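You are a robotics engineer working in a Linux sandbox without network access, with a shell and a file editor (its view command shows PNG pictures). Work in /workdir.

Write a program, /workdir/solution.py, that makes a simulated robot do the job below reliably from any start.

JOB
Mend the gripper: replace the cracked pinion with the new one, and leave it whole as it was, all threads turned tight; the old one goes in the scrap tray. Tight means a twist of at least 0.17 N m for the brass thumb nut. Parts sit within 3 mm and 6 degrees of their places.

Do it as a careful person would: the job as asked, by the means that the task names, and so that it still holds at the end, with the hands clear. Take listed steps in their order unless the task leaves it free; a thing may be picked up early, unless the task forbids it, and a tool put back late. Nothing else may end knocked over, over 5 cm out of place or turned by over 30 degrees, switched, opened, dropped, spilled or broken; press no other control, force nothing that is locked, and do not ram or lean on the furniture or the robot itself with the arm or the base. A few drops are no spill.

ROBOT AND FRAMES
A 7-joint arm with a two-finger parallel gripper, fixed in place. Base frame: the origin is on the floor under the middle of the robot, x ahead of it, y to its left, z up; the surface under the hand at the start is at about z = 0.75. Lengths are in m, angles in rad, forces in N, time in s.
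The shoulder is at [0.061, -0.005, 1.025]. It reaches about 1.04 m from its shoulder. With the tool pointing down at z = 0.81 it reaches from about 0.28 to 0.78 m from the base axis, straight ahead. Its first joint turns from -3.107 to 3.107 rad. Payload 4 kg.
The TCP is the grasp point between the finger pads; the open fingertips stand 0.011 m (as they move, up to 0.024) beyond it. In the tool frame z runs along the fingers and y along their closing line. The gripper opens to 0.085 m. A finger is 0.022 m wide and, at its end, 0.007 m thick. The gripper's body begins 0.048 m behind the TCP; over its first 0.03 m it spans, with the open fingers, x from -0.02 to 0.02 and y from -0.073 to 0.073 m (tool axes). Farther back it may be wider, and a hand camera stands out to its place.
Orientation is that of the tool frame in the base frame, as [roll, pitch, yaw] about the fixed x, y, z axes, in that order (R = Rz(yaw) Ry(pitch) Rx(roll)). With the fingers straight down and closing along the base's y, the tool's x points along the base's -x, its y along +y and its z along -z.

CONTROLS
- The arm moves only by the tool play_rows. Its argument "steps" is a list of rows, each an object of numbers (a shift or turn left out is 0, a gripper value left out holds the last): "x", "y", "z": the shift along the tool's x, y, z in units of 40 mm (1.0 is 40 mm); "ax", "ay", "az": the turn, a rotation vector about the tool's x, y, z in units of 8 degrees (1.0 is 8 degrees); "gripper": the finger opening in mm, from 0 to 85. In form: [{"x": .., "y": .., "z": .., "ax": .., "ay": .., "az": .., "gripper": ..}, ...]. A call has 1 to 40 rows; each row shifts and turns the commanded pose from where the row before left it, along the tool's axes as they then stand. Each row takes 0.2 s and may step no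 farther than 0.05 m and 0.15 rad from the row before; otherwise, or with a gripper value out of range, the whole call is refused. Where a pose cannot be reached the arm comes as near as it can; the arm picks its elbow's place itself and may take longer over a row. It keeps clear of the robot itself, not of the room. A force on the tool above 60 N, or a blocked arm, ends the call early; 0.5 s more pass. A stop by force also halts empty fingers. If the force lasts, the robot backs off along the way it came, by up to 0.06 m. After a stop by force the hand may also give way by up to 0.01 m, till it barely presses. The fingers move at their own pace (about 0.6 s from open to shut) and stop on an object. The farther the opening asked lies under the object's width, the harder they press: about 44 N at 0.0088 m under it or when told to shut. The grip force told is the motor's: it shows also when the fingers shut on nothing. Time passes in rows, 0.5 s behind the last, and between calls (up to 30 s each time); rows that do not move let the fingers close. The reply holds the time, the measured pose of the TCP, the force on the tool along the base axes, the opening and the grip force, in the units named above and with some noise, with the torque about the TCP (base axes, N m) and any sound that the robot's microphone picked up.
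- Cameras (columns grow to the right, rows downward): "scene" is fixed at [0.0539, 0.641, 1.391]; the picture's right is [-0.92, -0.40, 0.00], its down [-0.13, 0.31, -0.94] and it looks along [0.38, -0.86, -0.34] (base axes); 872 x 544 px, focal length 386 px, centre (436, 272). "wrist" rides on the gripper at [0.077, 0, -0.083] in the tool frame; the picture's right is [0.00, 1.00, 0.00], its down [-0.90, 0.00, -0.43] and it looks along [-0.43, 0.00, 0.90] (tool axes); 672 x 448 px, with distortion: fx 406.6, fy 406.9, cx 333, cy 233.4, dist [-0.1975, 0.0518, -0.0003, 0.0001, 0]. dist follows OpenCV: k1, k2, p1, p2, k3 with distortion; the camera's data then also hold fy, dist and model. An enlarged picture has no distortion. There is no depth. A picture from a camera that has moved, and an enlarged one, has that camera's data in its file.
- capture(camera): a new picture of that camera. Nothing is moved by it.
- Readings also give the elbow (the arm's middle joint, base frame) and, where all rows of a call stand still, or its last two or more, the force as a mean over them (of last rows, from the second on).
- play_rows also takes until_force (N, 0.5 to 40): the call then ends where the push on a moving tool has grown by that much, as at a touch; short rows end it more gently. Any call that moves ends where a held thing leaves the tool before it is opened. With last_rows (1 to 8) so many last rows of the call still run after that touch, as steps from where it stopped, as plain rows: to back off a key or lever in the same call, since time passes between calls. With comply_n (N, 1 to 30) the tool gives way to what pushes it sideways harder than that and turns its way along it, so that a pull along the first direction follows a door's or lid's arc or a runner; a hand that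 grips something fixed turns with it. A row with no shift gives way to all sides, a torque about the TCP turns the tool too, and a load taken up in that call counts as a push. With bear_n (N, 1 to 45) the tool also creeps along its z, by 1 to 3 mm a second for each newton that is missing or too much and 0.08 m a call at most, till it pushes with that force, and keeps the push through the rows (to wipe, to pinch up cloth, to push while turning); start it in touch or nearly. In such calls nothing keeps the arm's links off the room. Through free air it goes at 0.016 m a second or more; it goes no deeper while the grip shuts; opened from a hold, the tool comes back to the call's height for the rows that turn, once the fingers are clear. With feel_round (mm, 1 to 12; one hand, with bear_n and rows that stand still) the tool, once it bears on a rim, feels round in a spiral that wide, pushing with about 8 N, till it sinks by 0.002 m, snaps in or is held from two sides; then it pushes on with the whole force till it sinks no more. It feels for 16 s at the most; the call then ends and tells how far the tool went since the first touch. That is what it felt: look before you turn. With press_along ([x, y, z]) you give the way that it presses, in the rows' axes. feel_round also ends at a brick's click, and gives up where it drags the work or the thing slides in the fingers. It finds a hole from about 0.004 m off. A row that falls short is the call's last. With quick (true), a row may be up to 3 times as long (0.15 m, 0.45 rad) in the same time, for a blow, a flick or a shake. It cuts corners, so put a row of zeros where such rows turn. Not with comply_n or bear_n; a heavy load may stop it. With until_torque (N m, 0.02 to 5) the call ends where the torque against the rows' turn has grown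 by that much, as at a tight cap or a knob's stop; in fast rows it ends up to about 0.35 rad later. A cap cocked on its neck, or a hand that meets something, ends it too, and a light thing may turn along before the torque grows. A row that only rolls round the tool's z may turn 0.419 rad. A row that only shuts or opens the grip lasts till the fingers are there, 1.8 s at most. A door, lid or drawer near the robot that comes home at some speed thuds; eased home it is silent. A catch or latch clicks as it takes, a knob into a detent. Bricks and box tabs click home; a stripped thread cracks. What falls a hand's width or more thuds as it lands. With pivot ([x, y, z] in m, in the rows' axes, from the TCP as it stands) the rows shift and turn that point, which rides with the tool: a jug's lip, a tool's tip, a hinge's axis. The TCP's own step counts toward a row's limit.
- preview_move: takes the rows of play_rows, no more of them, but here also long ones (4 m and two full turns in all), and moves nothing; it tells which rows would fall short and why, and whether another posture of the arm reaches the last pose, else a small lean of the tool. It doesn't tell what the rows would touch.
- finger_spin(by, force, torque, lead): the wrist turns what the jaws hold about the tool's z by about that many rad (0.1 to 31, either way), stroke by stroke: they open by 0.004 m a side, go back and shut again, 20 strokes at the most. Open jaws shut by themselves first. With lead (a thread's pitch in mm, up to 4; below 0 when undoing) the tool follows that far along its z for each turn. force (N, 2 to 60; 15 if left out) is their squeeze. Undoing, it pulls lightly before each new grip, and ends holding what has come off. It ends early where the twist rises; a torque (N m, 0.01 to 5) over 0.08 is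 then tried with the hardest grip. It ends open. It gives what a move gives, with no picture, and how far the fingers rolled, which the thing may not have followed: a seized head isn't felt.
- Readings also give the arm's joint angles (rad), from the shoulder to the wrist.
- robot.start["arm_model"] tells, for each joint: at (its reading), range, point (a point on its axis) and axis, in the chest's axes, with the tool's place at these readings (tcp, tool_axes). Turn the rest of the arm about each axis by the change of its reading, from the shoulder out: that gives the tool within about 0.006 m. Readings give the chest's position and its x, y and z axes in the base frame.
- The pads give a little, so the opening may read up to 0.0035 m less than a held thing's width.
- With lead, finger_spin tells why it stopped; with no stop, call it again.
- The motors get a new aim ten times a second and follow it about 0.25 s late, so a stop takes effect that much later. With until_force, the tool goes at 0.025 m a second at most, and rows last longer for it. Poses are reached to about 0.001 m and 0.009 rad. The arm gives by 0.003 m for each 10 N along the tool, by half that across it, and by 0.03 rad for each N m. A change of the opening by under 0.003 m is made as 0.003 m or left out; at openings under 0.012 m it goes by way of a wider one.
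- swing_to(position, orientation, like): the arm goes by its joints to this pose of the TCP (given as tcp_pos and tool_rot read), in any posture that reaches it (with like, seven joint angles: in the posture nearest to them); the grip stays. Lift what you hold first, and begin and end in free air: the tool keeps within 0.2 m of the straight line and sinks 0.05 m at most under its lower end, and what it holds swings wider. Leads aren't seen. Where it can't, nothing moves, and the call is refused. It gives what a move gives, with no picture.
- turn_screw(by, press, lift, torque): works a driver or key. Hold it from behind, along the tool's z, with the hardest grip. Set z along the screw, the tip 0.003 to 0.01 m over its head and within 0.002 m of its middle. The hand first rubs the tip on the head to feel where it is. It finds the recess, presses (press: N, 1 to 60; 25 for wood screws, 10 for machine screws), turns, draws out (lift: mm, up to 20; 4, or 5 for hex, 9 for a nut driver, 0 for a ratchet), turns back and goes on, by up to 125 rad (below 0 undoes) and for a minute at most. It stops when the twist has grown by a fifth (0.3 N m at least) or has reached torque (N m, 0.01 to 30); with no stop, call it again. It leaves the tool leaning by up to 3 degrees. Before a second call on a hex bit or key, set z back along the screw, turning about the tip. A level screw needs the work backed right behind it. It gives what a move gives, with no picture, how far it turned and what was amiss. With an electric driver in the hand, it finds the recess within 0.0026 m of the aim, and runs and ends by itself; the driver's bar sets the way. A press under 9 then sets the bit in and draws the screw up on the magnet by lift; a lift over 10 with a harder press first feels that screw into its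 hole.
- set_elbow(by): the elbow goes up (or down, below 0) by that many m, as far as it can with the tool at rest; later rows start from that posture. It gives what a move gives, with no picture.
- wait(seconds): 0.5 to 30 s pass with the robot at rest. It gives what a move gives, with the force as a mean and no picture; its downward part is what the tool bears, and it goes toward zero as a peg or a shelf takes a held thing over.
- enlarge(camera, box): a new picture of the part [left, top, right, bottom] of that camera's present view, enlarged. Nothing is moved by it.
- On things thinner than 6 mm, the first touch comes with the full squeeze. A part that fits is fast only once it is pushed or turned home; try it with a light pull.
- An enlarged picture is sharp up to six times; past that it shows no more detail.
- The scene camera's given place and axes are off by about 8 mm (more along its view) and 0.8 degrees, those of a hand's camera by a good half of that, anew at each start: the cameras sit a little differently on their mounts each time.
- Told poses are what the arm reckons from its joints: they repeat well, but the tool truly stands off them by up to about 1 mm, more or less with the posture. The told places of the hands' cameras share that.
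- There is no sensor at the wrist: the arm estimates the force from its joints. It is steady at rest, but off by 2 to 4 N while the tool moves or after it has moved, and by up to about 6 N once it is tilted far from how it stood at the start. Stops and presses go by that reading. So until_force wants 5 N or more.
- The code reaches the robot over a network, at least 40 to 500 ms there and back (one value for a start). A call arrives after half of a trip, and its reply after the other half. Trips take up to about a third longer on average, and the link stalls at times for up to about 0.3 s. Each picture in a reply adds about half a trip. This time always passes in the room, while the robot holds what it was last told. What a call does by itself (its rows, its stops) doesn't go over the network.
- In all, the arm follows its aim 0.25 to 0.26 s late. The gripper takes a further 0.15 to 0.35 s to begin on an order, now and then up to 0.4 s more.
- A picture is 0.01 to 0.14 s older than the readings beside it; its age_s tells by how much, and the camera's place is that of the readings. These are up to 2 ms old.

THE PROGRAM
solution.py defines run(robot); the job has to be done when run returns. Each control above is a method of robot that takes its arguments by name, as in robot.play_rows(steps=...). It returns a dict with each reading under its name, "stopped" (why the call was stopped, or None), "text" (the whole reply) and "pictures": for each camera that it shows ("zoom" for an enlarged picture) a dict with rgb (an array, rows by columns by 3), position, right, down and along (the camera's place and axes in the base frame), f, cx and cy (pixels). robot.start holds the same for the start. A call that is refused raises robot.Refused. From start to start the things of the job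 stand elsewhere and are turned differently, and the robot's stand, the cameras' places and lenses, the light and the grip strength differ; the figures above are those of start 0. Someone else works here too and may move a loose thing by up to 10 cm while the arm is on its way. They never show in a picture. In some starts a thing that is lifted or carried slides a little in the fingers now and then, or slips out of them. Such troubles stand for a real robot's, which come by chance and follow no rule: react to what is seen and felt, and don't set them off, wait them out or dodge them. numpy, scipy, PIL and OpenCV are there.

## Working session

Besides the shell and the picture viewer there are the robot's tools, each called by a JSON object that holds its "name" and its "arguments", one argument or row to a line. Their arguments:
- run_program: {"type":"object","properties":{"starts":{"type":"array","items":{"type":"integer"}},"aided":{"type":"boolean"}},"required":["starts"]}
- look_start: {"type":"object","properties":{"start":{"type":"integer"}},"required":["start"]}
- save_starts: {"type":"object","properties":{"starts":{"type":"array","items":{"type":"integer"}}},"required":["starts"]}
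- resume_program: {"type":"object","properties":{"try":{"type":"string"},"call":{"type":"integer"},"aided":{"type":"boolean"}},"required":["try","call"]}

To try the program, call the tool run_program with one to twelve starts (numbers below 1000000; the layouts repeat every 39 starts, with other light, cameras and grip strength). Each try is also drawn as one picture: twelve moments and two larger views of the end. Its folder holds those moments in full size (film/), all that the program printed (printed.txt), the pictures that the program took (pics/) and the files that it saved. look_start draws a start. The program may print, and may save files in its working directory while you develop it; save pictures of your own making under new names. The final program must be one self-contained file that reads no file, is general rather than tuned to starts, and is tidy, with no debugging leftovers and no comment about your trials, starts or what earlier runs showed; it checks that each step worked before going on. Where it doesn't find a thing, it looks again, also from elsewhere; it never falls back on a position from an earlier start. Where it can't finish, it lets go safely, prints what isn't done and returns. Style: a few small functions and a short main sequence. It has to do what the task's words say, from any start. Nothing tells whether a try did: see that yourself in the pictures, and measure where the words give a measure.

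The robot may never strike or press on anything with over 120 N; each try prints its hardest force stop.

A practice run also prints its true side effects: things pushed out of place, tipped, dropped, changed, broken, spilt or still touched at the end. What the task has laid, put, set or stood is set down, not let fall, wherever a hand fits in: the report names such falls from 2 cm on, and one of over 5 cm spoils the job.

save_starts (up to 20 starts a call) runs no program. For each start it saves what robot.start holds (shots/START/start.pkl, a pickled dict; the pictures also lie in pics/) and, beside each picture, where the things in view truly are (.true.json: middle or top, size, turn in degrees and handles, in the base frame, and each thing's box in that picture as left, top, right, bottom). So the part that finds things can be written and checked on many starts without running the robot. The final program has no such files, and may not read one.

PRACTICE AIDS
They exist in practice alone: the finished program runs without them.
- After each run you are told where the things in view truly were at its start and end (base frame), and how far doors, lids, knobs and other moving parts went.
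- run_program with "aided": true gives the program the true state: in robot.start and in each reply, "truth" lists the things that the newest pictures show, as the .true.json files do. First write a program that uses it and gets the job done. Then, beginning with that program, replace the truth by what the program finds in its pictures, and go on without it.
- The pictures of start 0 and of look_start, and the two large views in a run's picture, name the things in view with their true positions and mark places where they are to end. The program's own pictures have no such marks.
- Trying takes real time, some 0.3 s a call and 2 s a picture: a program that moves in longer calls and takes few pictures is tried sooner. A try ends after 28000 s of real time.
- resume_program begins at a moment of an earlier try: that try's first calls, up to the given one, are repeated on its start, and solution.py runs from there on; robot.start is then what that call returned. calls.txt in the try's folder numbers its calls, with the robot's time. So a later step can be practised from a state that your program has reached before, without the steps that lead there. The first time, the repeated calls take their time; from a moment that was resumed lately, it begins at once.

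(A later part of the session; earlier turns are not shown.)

```bash
cd /workdir; for s in 1 9 10 22; do echo ---- $s; n=$(grep -n '^!!' runs/016_start$s/log.txt | head -1 | cut -d: -f1); sed -n "$((n-12)),$((n+14))p" runs/016_start$s/log.txt | cut -c1-400; done
```

```text
---- 1
370 play 2 t 786.1 [ 690.8 -166.4  799.2] e [-0.5 -0.7 -0.2] [ 2.  0. -1.] F [-0.5 -0.5  1.9] op 39.7 0 q [-0.3 -2.2] 
371 play 2 t 787.0 [ 690.9 -166.3  799.2] e [-0.4 -0.6 -0.2] [ 2.  0. -1.] F [-0.4 -0.5  2. ] op 39.7 0 q [-0.3 -2.2] 
372 play 2 t 788.1 [ 691.2 -165.2  799.2] e [-0.1  0.5 -0.2] [ 2.  0. -1.] F [ 0.  -0.9  0.9] op 39.7 0 q [-0.3 -2.3] 
373 play 6 10 t 790.7 [ 690.8 -165.9  777.6] e [-0.5 -0.2  0.4] [ 2.  0. -1.] F [0.4 0.3 1.3] op 39.7 0 q [-0.3 -2.3] 
374 play 2 t 791.6 [ 690.9 -165.7  777.6] e [-0.4 -0.   0.4] [ 2.  0. -1.] F [0.5 0.2 1.3] op 39.7 0 q [-0.3 -2.3] 
375 play g0 t 792.8 [ 690.8 -165.7  777.5] e [-0.3 -0.   0.1] [ 1.  0. -1.] F [0.5 0.1 1.3] op 24.4 39 q [-0.3 -2.3] 
376 enlarge pic 86 [223.0, 249.0, 430.0, 387.0]
      truth brass thumb nut [ 691. -165.  750.] -130.0 tilt 1
   match nut score 0.75 [ 691.4 -166.   749.8] 179.8 moved [0.1 0.1] span 4 grain 0.11 err [ 0.1 -0.3 -0.2] 0.0
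== insert thumb nut
377 play 6 t 794.6 [ 691.1 -164.8  894.9] e [ 0.   0.9 -0.1] [ 3.  3. -1.] F [ 0.8 -0.2 -0.4] op 24.4 39 q [-0.3 -2.2] 
378 play 30 t 799.6 [ 625.  -231.1  895.3] e [27.5 26.9  0.3] [  -4.   -1. -892.] F [0.6 0.5 0.1] op 0.0 31 q [-0.8 -0.1] ['heard: thud', 'stopped in row 22: the held thing left the tool; the commanded pose is now the measured one']
!! insert Mishap the thumb nut slipped out of the hand
!! put_on Mishap the thumb nut slipped out of the hand
== put_on thumb nut
== pick thumb nut
379 play 12 t 802.8 [ 626.9 -226.9  895.2] e [-0.5  0.   0.2] [ 1. -2.  5.] F [ 0.3 -0.1 -0.1] op 0.0 32 q [-0.9  0.9] 
380 set_ 0.3 t 805.4 [ 627.1 -226.8  895.2] e [-0.1  0.1  0.1] [ 1. -2. -1.] F [ 0.   0.7 -0.1] op 0.0 32 q [-0.9  0.9] ['out of reach, approached as far as the arm can: row 1']
381 play 5 t 807.0 [ 627.8 -226.7  810. ] e [0.4 0.2 0.6] [ 1.  1. -0.] F [ 1.  -0.7  0.7] op 0.0 31 q [-0.8  0.8] 
382 play g39 t 808.3 [ 627.7 -226.7  809.9] e [0.1 0.1 0.2] [ 1.  1. -0.] F [ 0.8 -0.8  0.3] op 40.0 0 q [-0.8  0.8] 
383 enlarge pic 87 [248.0, 195.0, 407.0, 301.0]
      truth brass thumb nut [ 629. -227.  750.] -1.0 tilt 0
   match nut score 0.77 [ 629.  -227.3  750. ] 180.0 moved [3.7 4.5] span 5 grain 0.09 err [0.4 0.4 0. ] 0.0
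384 play 3 t 809.6 [ 632.  -222.3  802. ] e [0.2 0.2 0.5] [ 1.  1. -0.] F [-0.7  0.2  1.7] op 40.0 0 q [-0.8  0.8] 
385 play 6 10 t 811.4 [ 631.8 -222.5  778.5] e [-0.  -0.  -0.8] [ 2.  3. -1.] F [ 0.4 -0.2  1.3] op 40.0 0 q [-0.8  0.8] 
386 play 2 t 812.3 [ 631.9 -222.5  779. ] e [ 0.1 -0.  -0.3] [ 1.  1. -0.] F [ 0.4 -0.2  1.3] op 40.0 0 q [-0.8  0.8] 
387 play g0 t 813.5 [ 631.9 -222.5  778.9] e [ 0.  -0.  -0.3] [ 1.  1. -0.] F [ 0.4 -0.4  1.2] op 24.4 39 q [-0.8  0.8] 
---- 9
103 play g0 t 221.1 [ 703.7 -293.4  854.8] e [-0.1  0.3  1.5] [-2. -0. -2.] F [ 1.  -0.5 -0.6] op 33.1 0 q [ 0.7 -1.8] 
104 play g0 t 229.2 [ 703.9 -293.5  856.6] e [0.1 0.2 2.8] [ 0. -2. -4.] F [0.8 1.2 0.3] op 33.1 0 q [ 0.6 -1.8] 
105 play g0 t 237.1 [ 703.5 -294.   856.4] e [-0.3 -0.3  2.1] [-5. -0. -6.] F [ 1.3  0.7 -0.2] op 33.1 0 q [ 0.7 -1.8] 
106 play g0 t 245.3 [ 703.6 -293.4  856.6] e [-0.2  0.3  1.8] [ 2. -1. -5.] F [ 0.  -0.1  1.3] op 33.1 0 q [ 0.6 -1.8] 
107 play g0 t 253.2 [ 703.8 -293.9  858.6] e [-0.  -0.2  3.3] [ 0. -2. -0.] F [-0.1 -1.1  1.5] op 33.1 0 q [ 0.7 -1.8] 
108 play g0 t 261.0 [ 703.9 -293.7  859.8] e [0.1 0.  4. ] [-5. -0. -2.] F [-0.6  1.1  0.4] op 33.1 0 q [ 0.6 -1.8] 
109 play g0 t 268.8 [ 703.7 -293.7  860.2] e [-0.1  0.   3.9] [-1. -1. -4.] F [0.3 0.6 1.5] op 33.1 0 q [ 0.6 -1.8] 
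110 play g0 t 276.8 [ 703.4 -293.9  861.1] e [-0.4 -0.2  4.3] [-3. -2. -4.] F [0.6 0.8 1.3] op 33.1 0 q [ 0.6 -1.8] 
111 play g0 t 285.0 [ 703.8 -292.9  861.2] e [-0.   0.8  3.9] [-1. -4. -5.] F [ 0.4 -0.2  0.8] op 33.1 0 q [ 0.5 -1.8] 
112 play g0 t 286.3 [ 703.7 -293.3  861.8] e [-0.1  0.4  4. ] [-1. -4. -3.] F [ 0.  -0.6  0.1] op 24.4 40 q [ 0.5 -1.8] 
113 play 5 10 t 288.1 [ 703.7 -293.3  867.7] e [-0.1  0.4  3.9] [-1. -3. -3.] F [-2.4 -0.5  1.2] op 24.4 9 q [ 0.5 -1.8] 
114 play 8 t 288.9 [ 704.5 -293.2  869.9] e [  0.7   0.3 -19.8] [ 7. 12. -3.] F [0.6 0.2 4.2] op 0.0 30 q [ 0.5 -1.8] ['stopped in row 2: the held thing left the tool; the commanded pose is now the measured one']
!! pick Mishap the thumb nut slipped out of the hand
!! take_off Mishap the thumb nut slipped out of the hand
== take_off thumb nut
115 play 2 t 290.3 [ 704.7 -292.9  895.1] e [0.2 0.3 0.2] [ 1.  1. -2.] F [ 0.6  0.2 -0.3] op 0.0 30 q [ 0.5 -1.8] 
116 play 21 t 295.3 [ 635.4 -151.9 1042.4] e [-0.8 -0.4  0.5] [-2. -1. -2.] F [ 1.3 -1.2 -0.8] op 0.0 30 q [0.2 0.1] 
117 capture pic 34 
      truth brass thumb nut [ 704. -293.  830.] 48.0 tilt 0
== pick thumb nut
!! pick Stuck the hand cannot get at the thumb nut
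!! take_off Stuck the hand cannot get at the thumb nut
118 play 2 20 t 297.3 [ 635.5 -151.9 1049.8] e [ 0.1  0.  -0.5] [ 1. -1. -3.] F [ 2.   1.4 -1.1] op 0.0 30 q [0.2 0.1] 
---- 10
381 play 2 t 857.4 [ 635.7 -171.6  799.7] e [0.2 0.2 0.2] [-2.  1.  2.] F [-0.8  0.4  0.8] op 39.6 0 q [ 0.2 -1.9] 
382 play 6 10 t 859.2 [ 636.  -172.7  777.3] e [ 0.5 -0.9 -0. ] [-2.  1.  2.] F [0.2 1.9 1.8] op 39.6 0 q [ 0.2 -1.9] 
383 play 2 t 860.3 [ 635.5 -171.   777.4] e [0.  0.8 0.1] [-2.  1.  2.] F [0.2 1.  1.6] op 39.6 0 q [ 0.2 -1.9] 
384 play 2 t 861.3 [ 634.8 -172.1  777.2] e [-0.7 -0.3 -0.1] [ 5. -5.  2.] F [0.1 1.5 0.4] op 39.6 0 q [ 0.2 -1.9] 
385 play 2 t 862.4 [ 634.9 -172.1  777.2] e [-0.6 -0.3 -0.1] [ 5. -5.  2.] F [0.2 1.3 0.4] op 39.6 0 q [ 0.2 -1.9] 
386 play 2 t 863.4 [ 636.  -171.4  777.7] e [0.5 0.4 0.4] [-1. -1.  3.] F [1.  1.  0.3] op 39.6 0 q [ 0.2 -1.9] 
387 play g0 t 864.7 [ 636.  -171.4  777.5] e [ 0.3  0.2 -0. ] [-1. -1.  2.] F [0.4 0.7 0.2] op 24.3 39 q [ 0.2 -1.9] 
388 enlarge pic 83 [216.0, 233.0, 432.0, 378.0]
   match nut score 0.82 [ 635.1 -171.8  749.8] 180.1 moved [-0.  0.] span 4 grain 0.11 err [-0.5 -1.8 -0.1] 0.0
== insert thumb nut
389 play 6 t 866.8 [ 636.1 -171.8  895.6] e [ 0.4 -0.2  0.5] [ 3.  3. -6.] F [-0.5  2.9 -0.3] op 21.3 2 q [ 0.2 -2. ] ['heard: thud']
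390 play 30 t 867.3 [ 636.1 -171.9  895.1] e [  4.4 123.4  -0. ] [   4.   -4. 3136.] F [-0.6  2.9 -0.4] op 0.0 31 q [ 0.2 -2. ] ['stopped in row 1: the held thing left the tool; the commanded pose is now the measured one']
!! insert Mishap the thumb nut slipped out of the hand
!! put_on Mishap the thumb nut slipped out of the hand
== put_on thumb nut
== pick thumb nut
391 play 2 t 868.6 [ 636.  -171.7  894.9] e [-0.1  0.2 -0.2] [ 4.  4. -6.] F [-0.5  2.8 -0.4] op 0.0 31 q [ 0.2 -2. ] 
392 play 5 t 870.2 [ 636.1 -171.6  808.4] e [0.  0.3 0.7] [-1. -1.  2.] F [-0.8  0.9  0.6] op 0.0 31 q [ 0.2 -1.9] 
393 play g39 t 871.5 [ 635.8 -171.8  807.7] e [-0.3 -0.  -0.4] [-1. -1.  2.] F [-0.6  1.   0.9] op 39.9 0 q [ 0.2 -1.9] 
394 enlarge pic 84 [244.0, 204.0, 406.0, 313.0]
      truth brass thumb nut [ 635. -170.  750.] -178.0 tilt 0
   match nut score 0.91 [ 634.7 -171.9  750. ] 180.0 moved [-1. -0.] span 5 grain 0.10 err [ 0.2 -1.9 -0.1] 0.0
395 play 2 t 872.8 [ 635.3 -171.1  799.8] e [0.1 0.8 0.3] [-1. -1.  2.] F [ 0.4  0.5 -1.2] op 39.9 0 q [ 0.2 -1.9] 
396 play 2 t 873.9 [ 635.3 -173.   799.5] e [ 0.1 -1.1  0. ] [-1. -1.  2.] F [-0.2  1.2 -1. ] op 39.9 0 q [ 0.2 -1.9] 
397 play 2 t 874.9 [ 635.1 -171.3  799.5] e [-0.1  0.6  0. ] [-1. -1.  2.] F [-0.1  0.6 -0.9] op 39.9 0 q [ 0.2 -1.9] 
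398 play 2 t 876.0 [ 635.  -171.5  799.6] e [-0.2  0.4  0.1] [-1. -1.  2.] F [-0.1  0.5 -0.9] op 39.9 0 q [ 0.2 -1.9] 
399 play 6 10 t 877.8 [ 635.4 -172.3  776.6] e [ 0.2 -0.4 -0.7] [-1. -1.  2.] F [0.3 0.3 1.4] op 39.9 0 q [ 0.2 -1.9] 
---- 22
152 play g0 t 351.6 [ 554.9 -370.8  853.7] e [0.4 0.4 0.6] [ 2.  4. -3.] F [ 0.5 -0.1 -0.6] op 33.3 0 q [ 1.2 -1.2] 
153 play g0 t 358.8 [ 553.5 -371.1  855.7] e [-1.   0.1  2.1] [-0. -1.  2.] F [ 0.2  0.7 -0.5] op 33.3 0 q [ 1.2 -1.2] 
154 play g0 t 365.2 [ 555.2 -370.9  856.5] e [0.7 0.3 2.4] [ 0. -2.  1.] F [ 0.2  0.5 -0.6] op 33.3 0 q [ 1.2 -1.2] 
155 play g0 t 371.6 [ 554.9 -371.4  858.1] e [ 0.4 -0.2  3.5] [-1. -3.  1.] F [-0.3  1.3 -1.2] op 33.3 0 q [ 1.2 -1.2] 
156 play g0 t 378.0 [ 555.1 -371.1  858.5] e [0.6 0.1 3.4] [-0.  2. -1.] F [ 0.8 -0.3 -0.8] op 33.3 0 q [ 1.2 -1.2] 
157 play g0 t 384.5 [ 555.  -370.8  859.2] e [0.5 0.4 3.6] [ 1. -3.  1.] F [ 0.9  0.5 -0.3] op 33.3 0 q [ 1.2 -1.2] 
158 play g0 t 390.9 [ 554.9 -371.2  859.9] e [0.4 0.  3.8] [ 1. -3. -1.] F [0.  0.1 0.4] op 33.3 0 q [ 1.2 -1.2] 
159 play g0 t 397.3 [ 554.6 -371.   860.3] e [0.1 0.2 3.7] [ 0. -5. -4.] F [-0.1 -0.5 -0.8] op 33.3 0 q [ 1.2 -1.2] 
160 play g0 t 403.8 [ 554.9 -371.3  861.4] e [ 0.4 -0.1  4.3] [ 2. -1.  1.] F [ 0.3 -0.2 -0.4] op 33.3 0 q [ 1.2 -1.2] 
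161 play g0 t 410.2 [ 554.3 -371.1  861.9] e [-0.2  0.1  4.3] [ 0. -3. -1.] F [ 0.8  0.1 -0.6] op 33.3 0 q [ 1.2 -1.2] 
162 play g0 t 411.5 [ 553.8 -371.3  862.5] e [-0.7 -0.1  4.4] [ 2. -1.  1.] F [ 0.   0.5 -0.9] op 0.0 28 q [ 1.2 -1.2] 
163 play 5 10 t 413.9 [ 553.8 -371.3  868. ] e [-0.7 -0.1  3.9] [ 2. -1.  2.] F [ 0.3  0.2 -1.4] op 0.0 28 q [ 1.2 -1.2] 
!! pick Mishap the thumb nut slipped out of the hand
!! take_off Mishap the thumb nut slipped out of the hand
== take_off thumb nut
164 play 3 t 415.5 [ 554.  -371.2  897.4] e [-0.1  0.1  2.5] [ 2. -1.  2.] F [-0.6 -0.2 -0.2] op 0.0 27 q [ 1.2 -1.2] 
165 play 16 t 419.4 [ 379.7 -321.8 1042.1] e [0.4 0.5 0.2] [ 2. -3.  1.] F [0.5 0.2 0. ] op 0.0 27 q [1.5 0.4] 
166 set_ 0.3 t 420.7 [ 379.6 -322.3 1042.2] e [ 0.1 -0.3  0.2] [ 3. -1. -3.] F [-0.2 -1.3 -0.7] op 0.0 28 q [1.3 0.3] ['out of reach, approached as far as the arm can: row 1']
167 capture pic 42 
      truth new pinion [ 477. -457.  750.] -110.0 tilt 0
      truth brass thumb nut [ 523. -408.  750.] 60.0 tilt 0
== pick thumb nut
!! pick Stuck the hand cannot get at the thumb nut
!! take_off Stuck the hand cannot get at the thumb nut
168 play 2 20 t 422.5 [ 379.6 -322.3 1050.9] e [0.  0.  1.1] [ 3. -1. -3.] F [-0.6 -2.1 -0.3] op 0.0 27 q [1.4 0.3] 
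```

```bash
cd /workdir && for s in 0 1 2 6 9 10 15 16 22 32 36 37; do echo "-- $s: $(grep 'span 4 ' runs/016_start$s/log.txt | sed -E 's/ +match (...).*score ([-0-9.]+).*moved \[ *([-0-9.]+) +([-0-9.]+) *\].*/\1 \2 \3,\4/' | tr '\n' '|')"; done; echo; for s in 0 1 2 6 9 10 15 16 22 32 36 37; do echo "-- $s: $(grep 'span 5 ' runs/016_start$s/log.txt | sed -E 's/ +match (...).*score ([-0-9.]+).*moved \[ *([-0-9.]+) +([-0-9.]+) *\].*/\1 \2/' | tr '\n' '|')"; done
```

```text
-- 0: fin 0.38 -0.3,0.4|fin 0.35 -0.3,0.5|fin 0.38 0.1,-0.3|fin 0.31 -3.4,-3.6|nut 0.84 0.2,0.1|nut 0.62 2.,2.1|nut 0.88 -0.,-0.1|nut 0.61 2.8,2.9|cov 0.40 0.4,0.5|cov 0.42 0.5,0.2|bus 0.90 -0.1,-0.1|bus 0.79 -0.,-0.1|cra -0.03 -3.9,-5.3|cra 0.15 1.2,0.9|new 0.21 -0.1,0.|new 0.23 0.6,0.4|bus 0.79 0.1,-0.|bus 0.89 0.,-0.1|cov 0.39 0.4,0.3|cov 0.39 0.,-0.1|nut 0.89 0.1,0.1|nut 0.81 -0.2,-0.1|nut 0.82 0.,0.1|nut 0.80 -0.,-0.1|fin 0.38 0.2,-0.2|fin 0.36 -0.,-0.5|fin 0.38 -0.5,0.1|fin 0.40 -0.5,0.2|
-- 1: fin 0.36 0.,0.7|fin -0.08 2.3,3.9|fin 0.34 -0.3,-0.6|fin 0.32 -3.5,-3.8|nut 0.83 -0.2,-0.|nut 0.59 3.3,2.9|nut 0.89 -0.1,0.1|nut 0.61 2.4,2.1|cov 0.35 -0.9,-0.5|cov 0.40 -0.1,0.|bus 0.90 0.2,0.4|bus 0.91 0.3,0.5|cra 0.07 -0.2,-0.3|cra 0.22 0.7,0.9|new 0.23 -0.2,0.4|new 0.23 0.1,0.4|bus 0.90 -0.2,0.1|bus 0.86 -0.2,0.|cov 0.39 -0.1,0.|cov 0.36 -0.3,-0.1|nut 0.88 -0.1,-0.|nut 0.79 0.2,-0.1|nut 0.75 0.1,0.1|nut 0.76 0.5,0.5|nut 0.84 0.6,0.4|nut 0.76 -0.2,-0.2|nut 0.81 0.2,0.1|fin 0.33 -0.2,-0.4|fin 0.34 0.,-0.5|fin 0.34 0.3,0.8|fin 0.35 0.2,0.8|
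-- 2: fin -0.09 0.5,-0.6|fin -0.10 0.7,-0.6|fin -0.09 -0.1,0.6|fin -0.09 -0.2,0.8|nut 0.81 0.2,0.1|nut 0.59 3.,3.4|nut 0.89 0.2,0.|nut 0.60 2.3,2.7|cov 0.32 0.5,-0.2|cov 0.34 0.4,-0.2|bus 0.88 0.3,0.|bus 0.92 0.3,0.1|cra 0.07 0.3,-0.6|cra 0.23 0.6,0.5|new 0.26 0.4,0.4|new 0.25 0.3,0.5|bus 0.91 0.1,-0.1|bus 0.88 0.1,-0.1|cov 0.32 0.5,0.1|cov 0.33 0.3,-0.1|nut 0.86 0.1,-0.3|nut 0.80 -0.1,0.2|nut 0.83 0.3,0.|nut 0.81 -0.3,-0.2|fin -0.08 -0.3,0.6|fin -0.10 -0.2,0.6|fin -0.09 -0.1,-0.8|fin -0.08 0.,-0.5|
-- 6: fin 0.50 -0.2,0.4|fin 0.48 -0.3,0.5|fin 0.45 0.4,-0.3|fin 0.36 -3.6,-4.3|nut 0.85 -0.2,-0.2|nut 0.63 2.1,2.1|nut 0.89 -0.3,-0.3|nut 0.62 2.1,2.1|cov 0.43 0.3,0.3|cov 0.47 0.3,0.3|bus 0.91 0.2,0.2|bus 0.84 0.2,0.2|cra -0.05 0.1,0.1|cra 0.10 0.9,0.8|new 0.24 0.,0.1|new 0.22 0.3,0.2|bus 0.84 0.2,0.1|bus 0.86 0.2,0.1|cov 0.47 0.4,0.2|cov 0.47 0.3,0.1|nut 0.88 0.1,-0.|nut 0.81 -0.2,0.|nut 0.82 0.1,0.|nut 0.78 -0.2,-0.|fin 0.46 0.7,-0.3|fin 0.46 0.5,-0.2|fin 0.43 -0.5,0.3|fin 0.37 1.4,2.6|
-- 9: fin -0.09 1.6,-0.8|fin -0.10 1.,-0.9|fin -0.09 -1.5,0.7|fin -0.08 -1.7,0.7|nut 0.83 -0.3,0.|
-- 10: fin 0.35 -0.2,0.8|fin 0.34 3.7,4.2|fin 0.39 0.,-0.7|fin 0.35 -0.1,-0.9|nut 0.83 0.,0.1|nut 0.66 2.1,1.7|nut 0.87 0.1,0.2|nut 0.64 2.,1.7|cov 0.37 0.3,0.2|cov 0.39 0.1,0.2|bus 0.88 0.1,0.3|bus 0.91 0.1,0.3|cra 0.02 0.,-0.3|cra 0.18 0.5,0.6|new 0.25 -0.,-0.1|new 0.22 -0.,0.1|new 0.22 0.5,0.5|new 0.23 0.5,0.5|bus 0.92 0.1,0.3|bus 0.88 0.2,0.3|cov 0.39 0.1,-0.|cov 0.38 -0.1,-0.2|nut 0.89 0.,0.1|nut 0.82 0.,-0.2|nut 0.82 -0.,0.|nut 0.79 -0.2,-0.1|nut 0.80 0.4,0.|fin 0.38 0.4,-0.6|fin 0.41 0.7,-0.3|fin 0.33 -0.1,0.9|fin 0.35 3.7,4.5|
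-- 15: fin 0.36 -0.1,0.2|fin 0.34 -0.3,0.5|fin 0.38 -0.,0.1|fin 0.34 0.1,-0.6|nut 0.81 0.1,0.2|nut 0.64 -0.2,3.6|nut 0.88 0.1,0.2|nut 0.63 -0.2,3.3|cov 0.36 0.5,0.3|cov 0.39 0.3,0.4|bus 0.88 0.2,-0.|bus 0.90 0.2,-0.|cra 0.05 0.3,0.|cra 0.23 0.1,0.9|
-- 16: fin 0.27 3.7,3.4|fin 0.30 3.4,3.4|fin 0.28 -2.5,-2.5|fin 0.28 -2.7,-2.5|nut 0.80 0.2,0.4|nut 0.58 2.9,3.1|nut 0.88 0.1,0.2|nut 0.52 2.5,2.6|cov 0.35 4.2,4.5|cov 0.37 0.4,0.3|bus 0.88 0.4,0.5|bus 0.91 0.4,0.4|cra 0.05 -0.2,-0.|cra 0.18 0.5,0.5|new 0.24 -0.3,0.2|new 0.25 0.1,0.5|new 0.21 0.4,0.2|new 0.22 0.3,0.4|bus 0.91 0.1,0.2|bus 0.87 0.1,0.1|cov 0.36 -0.1,-0.|cov 0.36 -0.2,-0.1|nut 0.85 0.,0.|nut 0.76 -0.,0.|nut 0.78 0.2,0.3|nut 0.73 -0.3,-0.2|fin 0.24 -2.7,-2.5|fin 0.27 -2.5,-2.5|fin 0.28 3.1,2.8|fin 0.29 3.,2.7|
-- 22: fin 0.30 3.8,2.2|fin 0.31 3.7,2.3|fin 0.30 -3.3,-2.5|fin 0.28 -3.4,-3.|nut 0.86 -0.,0.|nut 0.58 2.8,3.6|nut 0.89 -0.,-0.1|
-- 32: fin 0.40 0.1,-0.1|fin 0.28 0.3,5.3|fin 0.43 -0.6,0.2|fin 0.38 -0.6,-0.2|nut 0.80 -0.1,0.4|nut 0.67 0.,3.2|nut 0.87 -0.2,0.1|nut 0.61 0.,3.5|cov 0.36 -0.1,0.2|cov 0.40 0.,-0.|bus 0.87 -0.1,0.|bus 0.79 -0.1,0.|cra 0.09 -0.3,-0.1|cra 0.20 -0.3,0.9|new 0.24 -0.2,0.1|new 0.21 -0.1,0.4|bus 0.78 -0.1,0.9|bus 0.86 -0.1,0.9|cov 0.40 0.,-0.6|cov 0.40 0.,-0.9|nut 0.88 -0.1,0.5|nut 0.79 0.1,-0.4|nut 0.81 0.1,0.|nut 0.82 -0.1,0.|fin 0.43 -0.3,0.2|fin 0.41 -0.2,0.2|fin 0.42 0.3,-0.1|fin -0.06 -1.1,4.7|fin -0.16 1.,-3.1|fin 0.44 0.1,-0.|fin 0.43 0.1,-0.|
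-- 36: fin 0.29 3.8,0.1|fin 0.29 3.6,0.3|fin 0.29 -4.1,-0.1|fin 0.31 -4.,-0.2|nut 0.82 0.1,-0.1|nut 0.64 4.,0.1|nut 0.88 -0.3,-0.1|nut 0.57 4.,0.1|cov 0.38 -0.2,-0.|cov 0.39 -0.,-0.1|bus 0.86 0.2,-0.1|bus 0.79 0.3,-0.1|
-- 37: fin 0.37 -0.4,0.9|fin 0.35 -0.2,1.|fin 0.33 0.1,-1.|fin 0.32 -3.2,-4.|nut 0.80 0.,-0.1|nut 0.63 2.8,2.9|nut 0.68 0.1,-0.2|nut 0.59 2.1,2.1|cov 0.35 0.1,-0.1|cov 0.39 0.2,-0.|bus 0.91 0.2,-0.|bus 0.86 0.2,-0.|cra 0.08 -0.,-0.7|cra 0.23 0.3,0.2|new 0.25 -0.2,-0.1|new 0.25 0.2,0.|new 0.27 -0.,-0.3|new 0.24 0.1,-0.1|bus 0.87 -0.,-0.2|bus 0.89 -0.1,-0.2|cov 0.38 -0.3,-0.6|cov 0.35 -0.6,-0.7|nut 0.67 0.,-0.3|nut 0.80 0.,0.3|nut 0.80 -0.,0.1|nut 0.77 -0.4,0.1|fin 0.35 0.7,-0.8|fin 0.32 -0.1,-1.|fin 0.32 2.8,4.|fin 0.31 3.1,4.|

-- 0: tra 0.53|new 0.44|fin 0.63|fin 0.63|fin 0.59|fin 0.61|nut 0.90|nut 0.90|nut 0.89|nut 0.81|cov 0.64|cov 0.66|bus 0.90|bus 0.91|tra 0.74|cra 0.27|cra 0.37|new 0.42|new 0.38|bus 0.90|bus 0.90|cov 0.65|cov 0.66|nut 0.91|nut 0.82|nut 0.91|nut 0.88|pos 0.70|fin 0.64|fin 0.66|pos 0.68|fin 0.67|fin 0.63|
-- 1: tra 0.74|new 0.46|fin 0.70|fin 0.70|fin 0.70|fin 0.72|nut 0.91|nut 0.89|nut 0.90|nut 0.83|cov 0.57|cov 0.59|bus 0.91|bus 0.93|tra 0.73|cra 0.29|cra 0.41|new 0.54|new 0.46|bus 0.93|bus 0.91|cov 0.58|cov 0.65|nut 0.90|nut 0.86|nut 0.90|nut 0.77|nut 0.87|nut 0.90|nut 0.90|pos 0.91|fin 0.72|fin 0.61|pos 0.71|fin 0.70|fin 0.64|
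-- 2: tra 0.74|new 0.41|fin 0.63|fin 0.63|fin 0.63|fin 0.66|nut 0.90|nut 0.91|nut 0.90|nut 0.80|cov 0.58|cov 0.59|bus 0.90|bus 0.91|tra 0.74|cra 0.29|cra 0.38|new 0.49|new 0.44|bus -0.38|bus 0.92|bus 0.91|bus 0.91|cov 0.60|cov 0.58|nut 0.90|nut 0.79|nut 0.89|nut 0.89|pos 0.71|fin 0.68|fin 0.63|pos 0.70|fin 0.62|fin 0.64|
-- 6: tra 0.72|new 0.61|fin 0.73|fin 0.74|fin 0.73|fin 0.74|nut 0.90|nut 0.90|nut 0.90|nut 0.84|cov 0.67|cov 0.66|bus 0.90|bus 0.91|tra 0.73|cra 0.29|cra 0.37|new 0.49|new 0.44|bus 0.91|bus 0.90|cov 0.67|cov 0.67|nut 0.90|nut 0.84|nut 0.91|nut 0.90|pos 0.79|fin 0.74|fin 0.63|pos 0.70|fin 0.75|fin 0.65|
-- 9: tra 0.34|new 0.57|fin 0.62|fin 0.59|fin 0.62|fin 0.61|nut 0.90|
-- 10: tra 0.28|new 0.63|fin 0.65|fin 0.69|fin 0.65|fin 0.71|nut 0.90|nut 0.85|nut 0.89|nut 0.89|cov 0.60|cov 0.63|bus 0.89|bus 0.91|tra 0.61|cra 0.31|cra 0.39|new 0.51|new 0.55|new 0.50|new 0.39|bus 0.91|bus 0.88|cov 0.62|cov 0.61|nut 0.91|nut 0.90|nut 0.91|nut 0.91|nut 0.90|pos 0.90|fin 0.69|fin 0.69|pos 0.71|fin 0.69|fin 0.67|
-- 15: tra 0.75|new 0.33|fin 0.72|fin 0.73|fin 0.70|fin 0.75|nut 0.88|nut 0.87|nut 0.89|nut 0.84|cov 0.66|cov 0.69|bus 0.88|bus 0.87|tra 0.74|cra 0.29|cra 0.38|
-- 16: tra 0.74|new 0.61|fin 0.64|fin 0.61|fin 0.64|fin 0.68|nut 0.88|nut 0.90|nut 0.89|nut 0.83|cov 0.54|cov 0.58|bus 0.89|bus 0.91|tra 0.72|cra 0.27|cra 0.37|new 0.50|new 0.52|new 0.49|new 0.44|bus 0.90|bus 0.88|cov 0.62|cov 0.57|nut 0.88|nut 0.85|nut 0.88|nut 0.88|pos 0.81|fin 0.71|fin 0.66|pos 0.69|fin 0.68|fin 0.58|
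-- 22: tra 0.52|new 0.58|fin 0.66|fin 0.67|fin 0.64|fin 0.67|nut 0.51|nut 0.88|nut 0.65|
-- 32: tra 0.47|new 0.49|fin 0.73|fin 0.75|fin 0.74|fin 0.75|nut 0.89|nut 0.90|nut 0.88|nut 0.88|cov 0.61|cov 0.64|bus 0.87|bus 0.90|tra 0.55|cra 0.27|cra 0.38|new 0.51|new 0.43|bus 0.90|bus 0.88|cov 0.63|cov 0.63|nut 0.90|nut 0.84|nut 0.90|nut 0.89|pos 0.69|fin 0.76|fin 0.63|pos 0.69|fin 0.74|fin 0.68|pos 0.70|fin 0.74|fin 0.67|
-- 36: tra 0.54|new 0.58|fin 0.62|fin 0.65|fin 0.65|fin 0.63|nut 0.87|nut 0.86|nut 0.87|nut 0.83|cov 0.58|cov 0.60|bus 0.86|bus 0.85|tra 0.73|cra 0.25|cra 0.14|
-- 37: tra 0.57|new 0.41|fin 0.69|fin 0.70|fin 0.61|fin 0.63|nut 0.70|nut 0.90|nut 0.70|nut 0.79|cov 0.61|cov 0.64|bus 0.91|bus 0.72|tra 0.71|cra 0.31|cra 0.41|new 0.32|new 0.36|new 0.32|new 0.39|bus 0.71|bus 0.91|cov 0.63|cov 0.62|nut 0.71|nut 0.81|nut 0.71|nut 0.89|pos 0.69|fin 0.65|fin 0.66|pos 0.69|fin 0.70|fin 0.67|
```

```bash
cd /workdir && for s in 32; do n=$(grep -n '^!!' runs/016_start$s/log.txt | head -1 | cut -d: -f1); sed -n "$((n-72)),$((n-36))p;$((n)),$((n+12))p" runs/016_start$s/log.txt | cut -c1-180; done
```

```text
415 play 2 40 t 1041.4 [705.7 147.4 853.2] e [ 0.   0.4 -0.5] [ 2. -6.  1.] F [-2.6  0.   9. ] op 26.0 45 q [-0.1 -1.8] 
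416 play g41 t 1043.1 [705.6 147.4 853.4] e [-0.1  0.2 -0.1] [ 1. -4.  1.] F [0.2 0.1 0.4] op 41.2 0 q [-0.1 -1.8] 
417 play 10 t 1045.8 [705.6 147.2 931. ] e [ 0.  -0.2 -7.4] [0. 6. 1.] F [ 0.9 -0.2 -2.9] op 41.2 0 q [-0.1 -1.8] 
418 enlarge pic 88 [179.0, 148.0, 501.0, 363.0]
   match finger score 0.63 [706.3 146.3 826. ] 268.7 moved [ 0.2 -0.3] span 5 grain 0.26 err [0.9 0.1 0.1] -1.3
== put_on finger
419 play 2 t 1047.7 [705.7 147.4 934.2] e [ 0.1  0.1 -3.9] [0. 6. 1.] F [ 0.5 -0.8 -3. ] op 41.2 0 q [-0.1 -1.8] 
420 play 30 t 1054.3 [705.5  71.7 937.2] e [-0.1  0.1 -0.9] [ 0. -0.  4.] F [-0.7  0.2 -0.2] op 41.2 0 q [-0.6  1.3] 
421 enlarge pic 89 [284.0, 175.0, 396.0, 249.0]
   match post score 0.69 [705.8  70.8 826. ] 89.9 moved [-0.2 -0.1] span 5 grain 0.09 
== pick finger
422 play 6 t 1056.7 [585.9  68.6 937.8] e [ 0.1 -0.6 -0.3] [-2. -4.  3.] F [ 0.4 -0.5  0.6] op 41.2 0 q [-0.7  1.1] 
423 play 5 t 1058.3 [585.3  69.5 861.7] e [-0.5  0.3 -0.8] [-2.  4.  1.] F [ 0.4 -0.6  1.4] op 41.2 0 q [-0.6  1.1] 
424 play g41 t 1059.2 [585.4  69.3 862. ] e [-0.2 -0.1 -0.1] [1. 1. 1.] F [ 0.5 -0.5  1.3] op 41.2 0 q [-0.6  1.1] 
425 enlarge pic 90 [186.0, 145.0, 496.0, 351.0]
   match finger score 0.74 [586.9  68.5 750. ] 89.9 moved [0.2 0.1] span 5 grain 0.25 err [ 0.1 -1.5 -0. ] -0.1
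426 play 2 t 1061.1 [585.8  69.3 854.4] e [-0.3 -0.2  0. ] [-2.  4.  3.] F [ 0.4 -0.4  0.6] op 41.2 0 q [-0.6  1.1] 
427 play 17 10 t 1065.2 [586.4  69.2 777.1] e [ 0.3 -0.3 -0.3] [0. 4. 1.] F [ 0.5 -0.5  2.7] op 41.2 0 q [-0.6  1. ] 
428 play 2 t 1066.2 [586.6  69.1 777.6] e [ 0.5 -0.4  0.2] [0. 2. 1.] F [ 0.5 -0.5  2.7] op 41.2 0 q [-0.6  1. ] 
429 play 2 t 1067.3 [585.7  69.9 777.4] e [-0.4  0.4  0. ] [0. 2. 1.] F [ 1.1 -0.6  1.9] op 41.2 0 q [-0.6  1. ] 
430 play 2 t 1068.3 [585.8  69.8 777.5] e [-0.3  0.3  0.1] [0. 2. 1.] F [ 1.1 -0.6  1.9] op 41.2 0 q [-0.6  1. ] 
431 play g0 t 1069.6 [585.7  69.8 777.2] e [-0.2  0.2 -0.2] [0. 3. 1.] F [ 1.2 -0.7  1.9] op 26.0 45 q [-0.6  1. ] 
432 enlarge pic 91 [74.0, 89.0, 612.0, 448.0]
   match finger score 0.42 [586.7  68.4 750.1] 90.1 moved [ 0.3 -0.1] span 4 grain 0.32 err [-0.1 -1.7 -0. ] 0.1
== insert finger
433 play 8 t 1072.2 [585.4  69.6 937.9] e [-0.5 -0.  -0. ] [0. 4. 1.] F [ 0.9  0.  -0.8] op 26.0 45 q [-0.7  1.1] 
434 play 6 t 1074.3 [705.6  72.1 937.9] e [ 0.4  0.1 -0. ] [-2.  2.  1.] F [-0.9 -0.8 -0.4] op 26.0 45 q [-0.6  1.3] 
435 play 4 t 1075.8 [705.6  72.  885.2] e [ 0.4 -0.   0.1] [-2.  2.  1.] F [-1.6 -1.1 -0.7] op 26.0 45 q [-0.6  1.2] 
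436 enlarge pic 92 [74.0, 89.0, 612.0, 448.0]
      truth gripper finger [705.  74. 848.] -90.0 tilt 1
   match finger score -0.06 [704.9  75.5 858.3] 87.7 moved [-1.1  4.7] span 4 grain 0.31 err [-0.5  2.3 10. ] -2.3
437 play 3 t 1077.5 [705.4  70.9 872.4] e [-0.1 -1.  -0.5] [ 2. -5. -4.] F [-2.2 -0.4  0.8] op 26.0 45 q [-0.6  1.2] 
438 play 2 t 1078.6 [705.7  71.2 873.1] e [ 0.2 -0.7  0.2] [-0. -5. -4.] F [-2.3 -0.4  0.7] op 26.0 45 q [-0.6  1.2] 
439 play 2 t 1079.7 [705.2  72.8 873. ] e [-0.3  0.9  0.1] [-0. -5. -4.] F [-2.  -0.9  0.5] op 26.0 45 q [-0.6  1.2] 
440 play 2 t 1080.8 [705.6  71.3 873. ] e [ 0.1 -0.6  0.1] [ 2. -5. -4.] F [-1.8  0.4  0.8] op 26.0 45 q [-0.6  1.2] 
441 play 13 8 t 1083.3 [705.9  71.6 863.5] e [ 0.4 -0.3 18.6] [0. 1. 1.] F [-1.3 -0.7  2.2] op 26.0 45 q [-0.6  1.2] ["stopped in row 9: the force on the tool changed by as much as
442 play 3 t 1084.6 [705.5  71.7 872.2] e [-0.  -0.2 -0.7] [0. 1. 1.] F [-0.3 -0.6 -1.7] op 26.0 44 q [-0.6  1.2] 
!! insert Mishap the finger does not go on
!! put_on Mishap the finger does not go on
== park
478 play 4 t 1135.0 [706.   70.3 937.4] e [-0.1  0.1 -0.3] [-0. -1. -1.] F [ 0.9 -1.4 -0.5] op 26.0 45 q [-0.6  1.3] 
479 play 6 t 1136.8 [585.6  69.7 937.9] e [ 0.  -0.2  0.2] [-0. -2. -1.] F [ 1.5 -1.1  0.4] op 26.0 45 q [-0.6  1.1] 
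480 play 7 t 1138.9 [585.6  70.1 806.9] e [0.  0.2 0. ] [-0. -1. -1.] F [-1.1 -1.  -0.3] op 26.0 45 q [-0.6  1. ] 
481 enlarge pic 93 [74.0, 89.0, 612.0, 448.0]
      truth jaw rack [696. 100. 806.] -90.0 tilt 0
      truth new pinion [705. 110. 809.] -28.0 tilt 0
      truth gripper finger [586.  72. 768.] -90.0 tilt 1
   match finger score -0.16 [587.6  65.8 779.8] 88.4 moved [ 1.  -3.1] span 4 grain 0.32 err [ 0.6 -5.4 11.7] -1.6
482 play 6 8 t 1141.4 [585.7  69.2 788.4] e [ 0.6 -0.8  5.3] [-0. -1. -1.] F [-1.1  0.2  1.3] op 26.0 45 q [-0.5  1. ] ["stopped in row 6: the force on the tool changed by as much 
483 play g41 t 1142.7 [585.8  69.2 788.4] e [ 0.4 -0.4  0. ] [-0. -0. -1.] F [-0.7  0.3  0.6] op 40.8 0 q [-0.5  1. ] 
```

```bash
cd /workdir && for s in 0 1 2 6 10 16 32 37; do echo "-- $s"; grep -E '^[0-9]+ fing' runs/016_start$s/log.txt | sed -E "s/ t [0-9.]+ \[.* ([0-9.]+) *\] e.*fingers rolled: ([-0-9.]+)', 'strokes: ([0-9]+)'/ z\1 rolled \2 n\3/" | cut -c1-150; done; for s in 0 1 2 6 10 16 32 37; do awk '/^== insert/{f=1;n=0;nm=$3} f&&/ play [0-9]+ 8 t/{n++} /^== (put_on|park)/{if(f)printf "%s:%d ",nm,n; f=0} END{if(f)printf "%s:%d",nm,n; print ""}' runs/016_start$s/log.txt; done; grep -c set_ runs/016_*/log.txt | tr '\n' ' '; for s in 0 1 2 6 9 10 15 16 22 32 36 37; do grep -oE 'q \[ *[-0-9.]+' runs/016_start$s/log.txt | tr -d 'q[ ' | sort -g | sed -n '1p;$p' | tr '\n' ' '; echo -n '| '; done
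```

```text
-- 0
349 fing 12 30 0.2 1 z848.5 rolled 3.386 n3, 'stopped: the twist at the wrist rose to the torque asked for']
350 fing 1.5 30 0.4 1 z849. rolled 1.501 n3]
382 fing 12 30 0.2 1 z848.5 rolled 3.316 n3, 'stopped: the twist at the wrist rose to the torque asked for']
383 fing 1.5 30 0.4 1 z848.2 rolled 0.017 n2, 'stopped: the twist at the wrist rose to the torque asked for']
-- 1
358 fing 12 30 0.2 1 z849.2 rolled 3.386 n3, 'stopped: the twist at the wrist rose to the torque asked for']
359 fing 1.5 30 0.4 1 z848.9 rolled 0.035 n2, 'stopped: the twist at the wrist rose to the torque asked for']
430 fing 12 30 0.2 1 z848.7 rolled 2.897 n3, 'stopped: the twist at the wrist rose to the torque asked for']
431 fing 1.5 30 0.4 1 z848.7 rolled 0.192 n2, 'stopped: the twist at the wrist rose to the torque asked for']
-- 2
363 fing 12 30 0.2 1 z849. rolled 3.368 n3, 'stopped: the twist at the wrist rose to the torque asked for']
364 fing 1.5 30 0.4 1 z848.7 rolled 0.035 n2, 'stopped: the twist at the wrist rose to the torque asked for']
398 fing 12 30 0.2 1 z848.5 rolled 3.316 n3, 'stopped: the twist at the wrist rose to the torque asked for']
399 fing 1.5 30 0.4 1 z848.5 rolled 0.035 n2, 'stopped: the twist at the wrist rose to the torque asked for']
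-- 6
356 fing 12 30 0.2 1 z848. rolled 3.386 n3, 'stopped: the twist at the wrist rose to the torque asked for']
357 fing 1.5 30 0.4 1 z848. rolled 1.501 n3]
390 fing 12 30 0.2 1 z848. rolled 3.438 n3, 'stopped: the twist at the wrist rose to the torque asked for']
391 fing 1.5 30 0.4 1 z848.3 rolled 1.501 n3]
-- 10
369 fing 12 30 0.2 1 z849.2 rolled 3.264 n3, 'stopped: the twist at the wrist rose to the torque asked for']
370 fing 1.5 30 0.4 1 z849.6 rolled 1.501 n3]
423 fing 12 30 0.2 1 z849.4 rolled 3.072 n3, 'stopped: the twist at the wrist rose to the torque asked for']
424 fing 1.5 30 0.4 1 z850.4 rolled 1.501 n2]
-- 16
387 fing 12 30 0.2 1 z848.5 rolled 3.316 n3, 'stopped: the twist at the wrist rose to the torque asked for']
388 fing 1.5 30 0.4 1 z848.1 rolled 1.501 n3]
420 fing 12 30 0.2 1 z847.6 rolled 3.334 n3, 'stopped: the twist at the wrist rose to the torque asked for']
421 fing 1.5 30 0.4 1 z846.8 rolled 0.035 n2, 'stopped: the twist at the wrist rose to the torque asked for']
-- 32
356 fing 12 30 0.2 1 z847.9 rolled 3.299 n3, 'stopped: the twist at the wrist rose to the torque asked for']
357 fing 1.5 30 0.4 1 z847.9 rolled 1.501 n2]
389 fing 12 30 0.2 1 z848.3 rolled 3.368 n3, 'stopped: the twist at the wrist rose to the torque asked for']
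390 fing 1.5 30 0.4 1 z848.2 rolled 1.03 n4, 'stopped: the twist at the wrist rose to the torque asked for']
-- 37
362 fing 12 30 0.2 1 z848.9 rolled 3.072 n3, 'stopped: the twist at the wrist rose to the torque asked for']
363 fing 1.5 30 0.4 1 z848.8 rolled 0.035 n2, 'stopped: the twist at the wrist rose to the torque asked for']
399 fing 12 30 0.2 1 z849. rolled 3.368 n3, 'stopped: the twist at the wrist rose to the torque asked for']
400 fing 1.5 30 0.4 1 z849. rolled 0.017 n2, 'stopped: the twist at the wrist rose to the torque asked for']
new:1 bush:1 cover:1 thumb:1 thumb:1 finger:1 finger:1
new:1 bush:1 cover:1 thumb:1 thumb:0 thumb:1 finger:1 finger:1
new:1 bush:2 cover:1 thumb:1 thumb:1 finger:1 finger:1
new:1 bush:1 cover:1 thumb:1 thumb:1 finger:1 finger:1
new:1 bush:1 cover:1 thumb:1 thumb:0 thumb:1 finger:1 finger:1
new:2 bush:1 cover:1 thumb:1 thumb:1 finger:1 finger:1
new:1 bush:1 cover:1 thumb:1 thumb:1 finger:1 finger:9 finger:1
new:1 bush:2 cover:1 thumb:1 thumb:1 finger:1 finger:1
runs/016_start0/log.txt:6 runs/016_start1/log.txt:7 runs/016_start10/log.txt:3 runs/016_start15/log.txt:1 runs/016_start16/log.txt:6 runs/016_start2/log.txt:4 runs/016_start22/log.txt:3 runs/016_start32/log.txt:1 runs/016_start36/log.txt:1 runs/016_start37/log.txt:2 runs/016_start6/log.txt:1 runs/016_start9/log.txt:0 -1.3 1.3 | -1.3 1.3 | -1.3 1.3 | -1.3 1.2 | -0.1 0.7 | -1.2 1.2 | -0.4 0.9 | -1.2 1.1 | -0.2 1.5 | -1.1 1.1 | -0.6 1.2 | -0.9 1.1 | 
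```

```bash
cd /workdir && n=$(grep -n '^== insert new' runs/016_start0/log.txt | head -1 | cut -d: -f1); tail -n +$n runs/016_start0/log.txt | grep -E "^==|stopped|heard|fing|truth" | sed "s/the force on the tool changed.*got/F/" | cut -c1-200
```

```text
== insert new pinion
      truth new pinion [ 542. -314.  857.] 45.0 tilt 0
272 play 20 8 t 565.5 [ 540.3 -315.3  846.1] e [-0.5 -0.1  8.6] [-0. -0.  5.] F [-0.5  0.   2.2] op 16.8 44 q [ 0.1 -1.9] ["stopped in row 20: F"]
      truth new pinion [ 541. -315.  809.] 46.0 tilt 0
== put_on bush
== pick bush
      truth brass bush [ 682. -176.  750.] -134.0 tilt 0
== insert bush
      truth brass bush [ 540. -315.  858.] -135.0 tilt 0
297 play 11 8 t 595.4 [ 540.5 -315.1  857.2] e [-0.1 -0.2  8.2] [ 0. -3. -0.] F [-1.   0.4  2.8] op 17.9 44 q [ 0.1 -1.7] ["stopped in row 11: F"]
== put_on cover
== pick cover
      truth gripper cover [ 392. -145.  750.] -136.0 tilt 0
== insert cover
      truth gripper cover [ 541. -315.  857.] -135.0 tilt 0
316 play 16 8 t 630.9 [ 541.4 -314.7  852.7] e [ 0.6 -0.   8.9] [-4.  2. -0.] F [-0.1 -0.7  3. ] op 32.8 44 q [ 0.1 -1.7] ["stopped in row 16: F"]
      truth gripper cover [ 542. -314.  819.] -135.0 tilt 0
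== put_on thumb nut
== pick thumb nut
== insert thumb nut
      truth brass thumb nut [ 484. -372.  858.] 47.0 tilt 0
337 play 11 8 t 668.2 [ 484.6 -371.   858.3] e [ 0.4 -0.1  8.5] [ 0. -3.  1.] F [-0.2  0.8  2. ] op 24.4 44 q [-0.6  1.1] ["stopped in row 11: F"]
349 fing 12 30 0.2 1 t 756.5 [ 484.2 -371.2  848.5] e [-0.2 -0.2 -4.3] [   -3.     4. -2639.] F [-0.2 -0.4  0.9] op 35.3 0 q [-0.5 -1.4] ['fingers rolled: 3.386', 'strokes: 3', 'stopped: the twist at 
350 fing 1.5 30 0.4 1 t 773.3 [ 484.4 -371.8  849. ] e [ 0.2 -0.6  0.5] [   -2.    -3. -1618.] F [0.9 0.6 0.6] op 36.1 0 q [ 0.5 -2.5] ['fingers rolled: 1.501', 'strokes: 3']
      truth brass thumb nut [ 484. -371.  824.] 11.0 tilt 0
== put_on thumb nut
== pick thumb nut
      truth brass thumb nut [ 601. -135.  750.] -130.0 tilt 1
== insert thumb nut
      truth brass thumb nut [ 597. -259.  858.] 50.0 tilt 1
370 play 11 8 t 814.0 [ 597.5 -257.8  857.3] e [-0.1  0.4  8.9] [ 1.  1. -2.] F [ 0.5 -1.1  2.8] op 24.4 44 q [-0.6  0.9] ["stopped in row 11: F"]
382 fing 12 30 0.2 1 t 902.1 [ 597.2 -258.3  848.5] e [-0.4 -0.3 -3.3] [    1.     2. -2642.] F [-0.4 -0.8  1.2] op 35.3 0 q [-0.5 -1.7] ['fingers rolled: 3.316', 'strokes: 3', 'stopped: the twist at 
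383 fing 1.5 30 0.4 1 t 914.3 [ 597.2 -258.3  848.2] e [ 0.   0.  -0.3] [  -0.   -0. -284.] F [-0.5  0.5  1.6] op 35.6 0 q [-0.4 -1.9] ['fingers rolled: 0.017', 'strokes: 2', 'stopped: the twist at th
      truth brass thumb nut [ 598. -258.  824.] 15.0 tilt 0
== put_on finger
== pick finger
   match finger score 0.64 [ 512.3 -174.4  750. ] 225.0 moved [-0.2  0.2] span 5 grain 0.25 err [ 0.5  0.6 -0. ] 0.0
   match finger score 0.38 [ 512.6 -174.7  750.1] 224.9 moved [ 0.2 -0.2] span 4 grain 0.31 err [ 0.8  0.2 -0. ] -0.1
== insert finger
      truth gripper finger [ 567. -289.  858.] 45.0 tilt 0
   match finger score 0.36 [ 568.5 -288.4  857.9] 225.2 moved [-0.  -0.5] span 4 grain 0.31 err [ 0.3  0.4 -0.3] 0.2
408 play 13 8 t 956.5 [ 567.  -288.4  855.1] e [ 0.  -0.2  9.3] [ 0. -3.  3.] F [-0.4  1.1  3. ] op 26.0 44 q [-0.4 -2. ] ["stopped in row 13: F"]
409 play 10 25 t 959.1 [ 567.2 -288.1  853.6] e [ 0.2  0.1 14.8] [-3. -5.  3.] F [-6.2  3.  25.3] op 26.0 44 q [-0.4 -2. ] ['heard: snap']
   match finger score 0.66 [ 567.7 -288.5  826. ] 225.0 moved [-0.4 -0.3] span 5 grain 0.25 err [-0.   0.5  0.4] 0.0
== put_on finger
== pick finger
   match finger score 0.67 [ 400.7 -285.1  750. ] 45.0 moved [-0.1 -0.2] span 5 grain 0.25 err [-1.2 -0.9 -0.5] 0.0
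   match finger score 0.38 [ 400.2 -284.7  749.6] 45.0 moved [-0.5  0.1] span 4 grain 0.31 err [-1.9 -0.7 -0.5] -0.0
== insert finger
      truth gripper finger [ 514. -341.  859.] -135.0 tilt 0
   match finger score 0.40 [ 513.8 -341.3  858.4] 45.0 moved [-0.5  0.2] span 4 grain 0.31 err [-1.1 -0.3 -0.5] 0.0
432 play 13 8 t 998.5 [ 513.6 -341.6  854.2] e [0.1 0.3 8.4] [-2.  1.  0.] F [ 0.7 -0.9  1.9] op 26.0 44 q [-0.2  1.3] ["stopped in row 13: F"]
433 play 9 25 t 1000.9 [ 514.1 -342.   853.1] e [ 0.6 -0.1 14.3] [-3.  0.  0.] F [-5.5  3.4 24.7] op 26.0 43 q [-0.2  1.3] ['heard: snap']
   match finger score 0.63 [ 514.9 -341.2  826. ] 45.0 moved [0.3 0.5] span 5 grain 0.26 err [-1.1 -0.5 -0. ] 0.0
```

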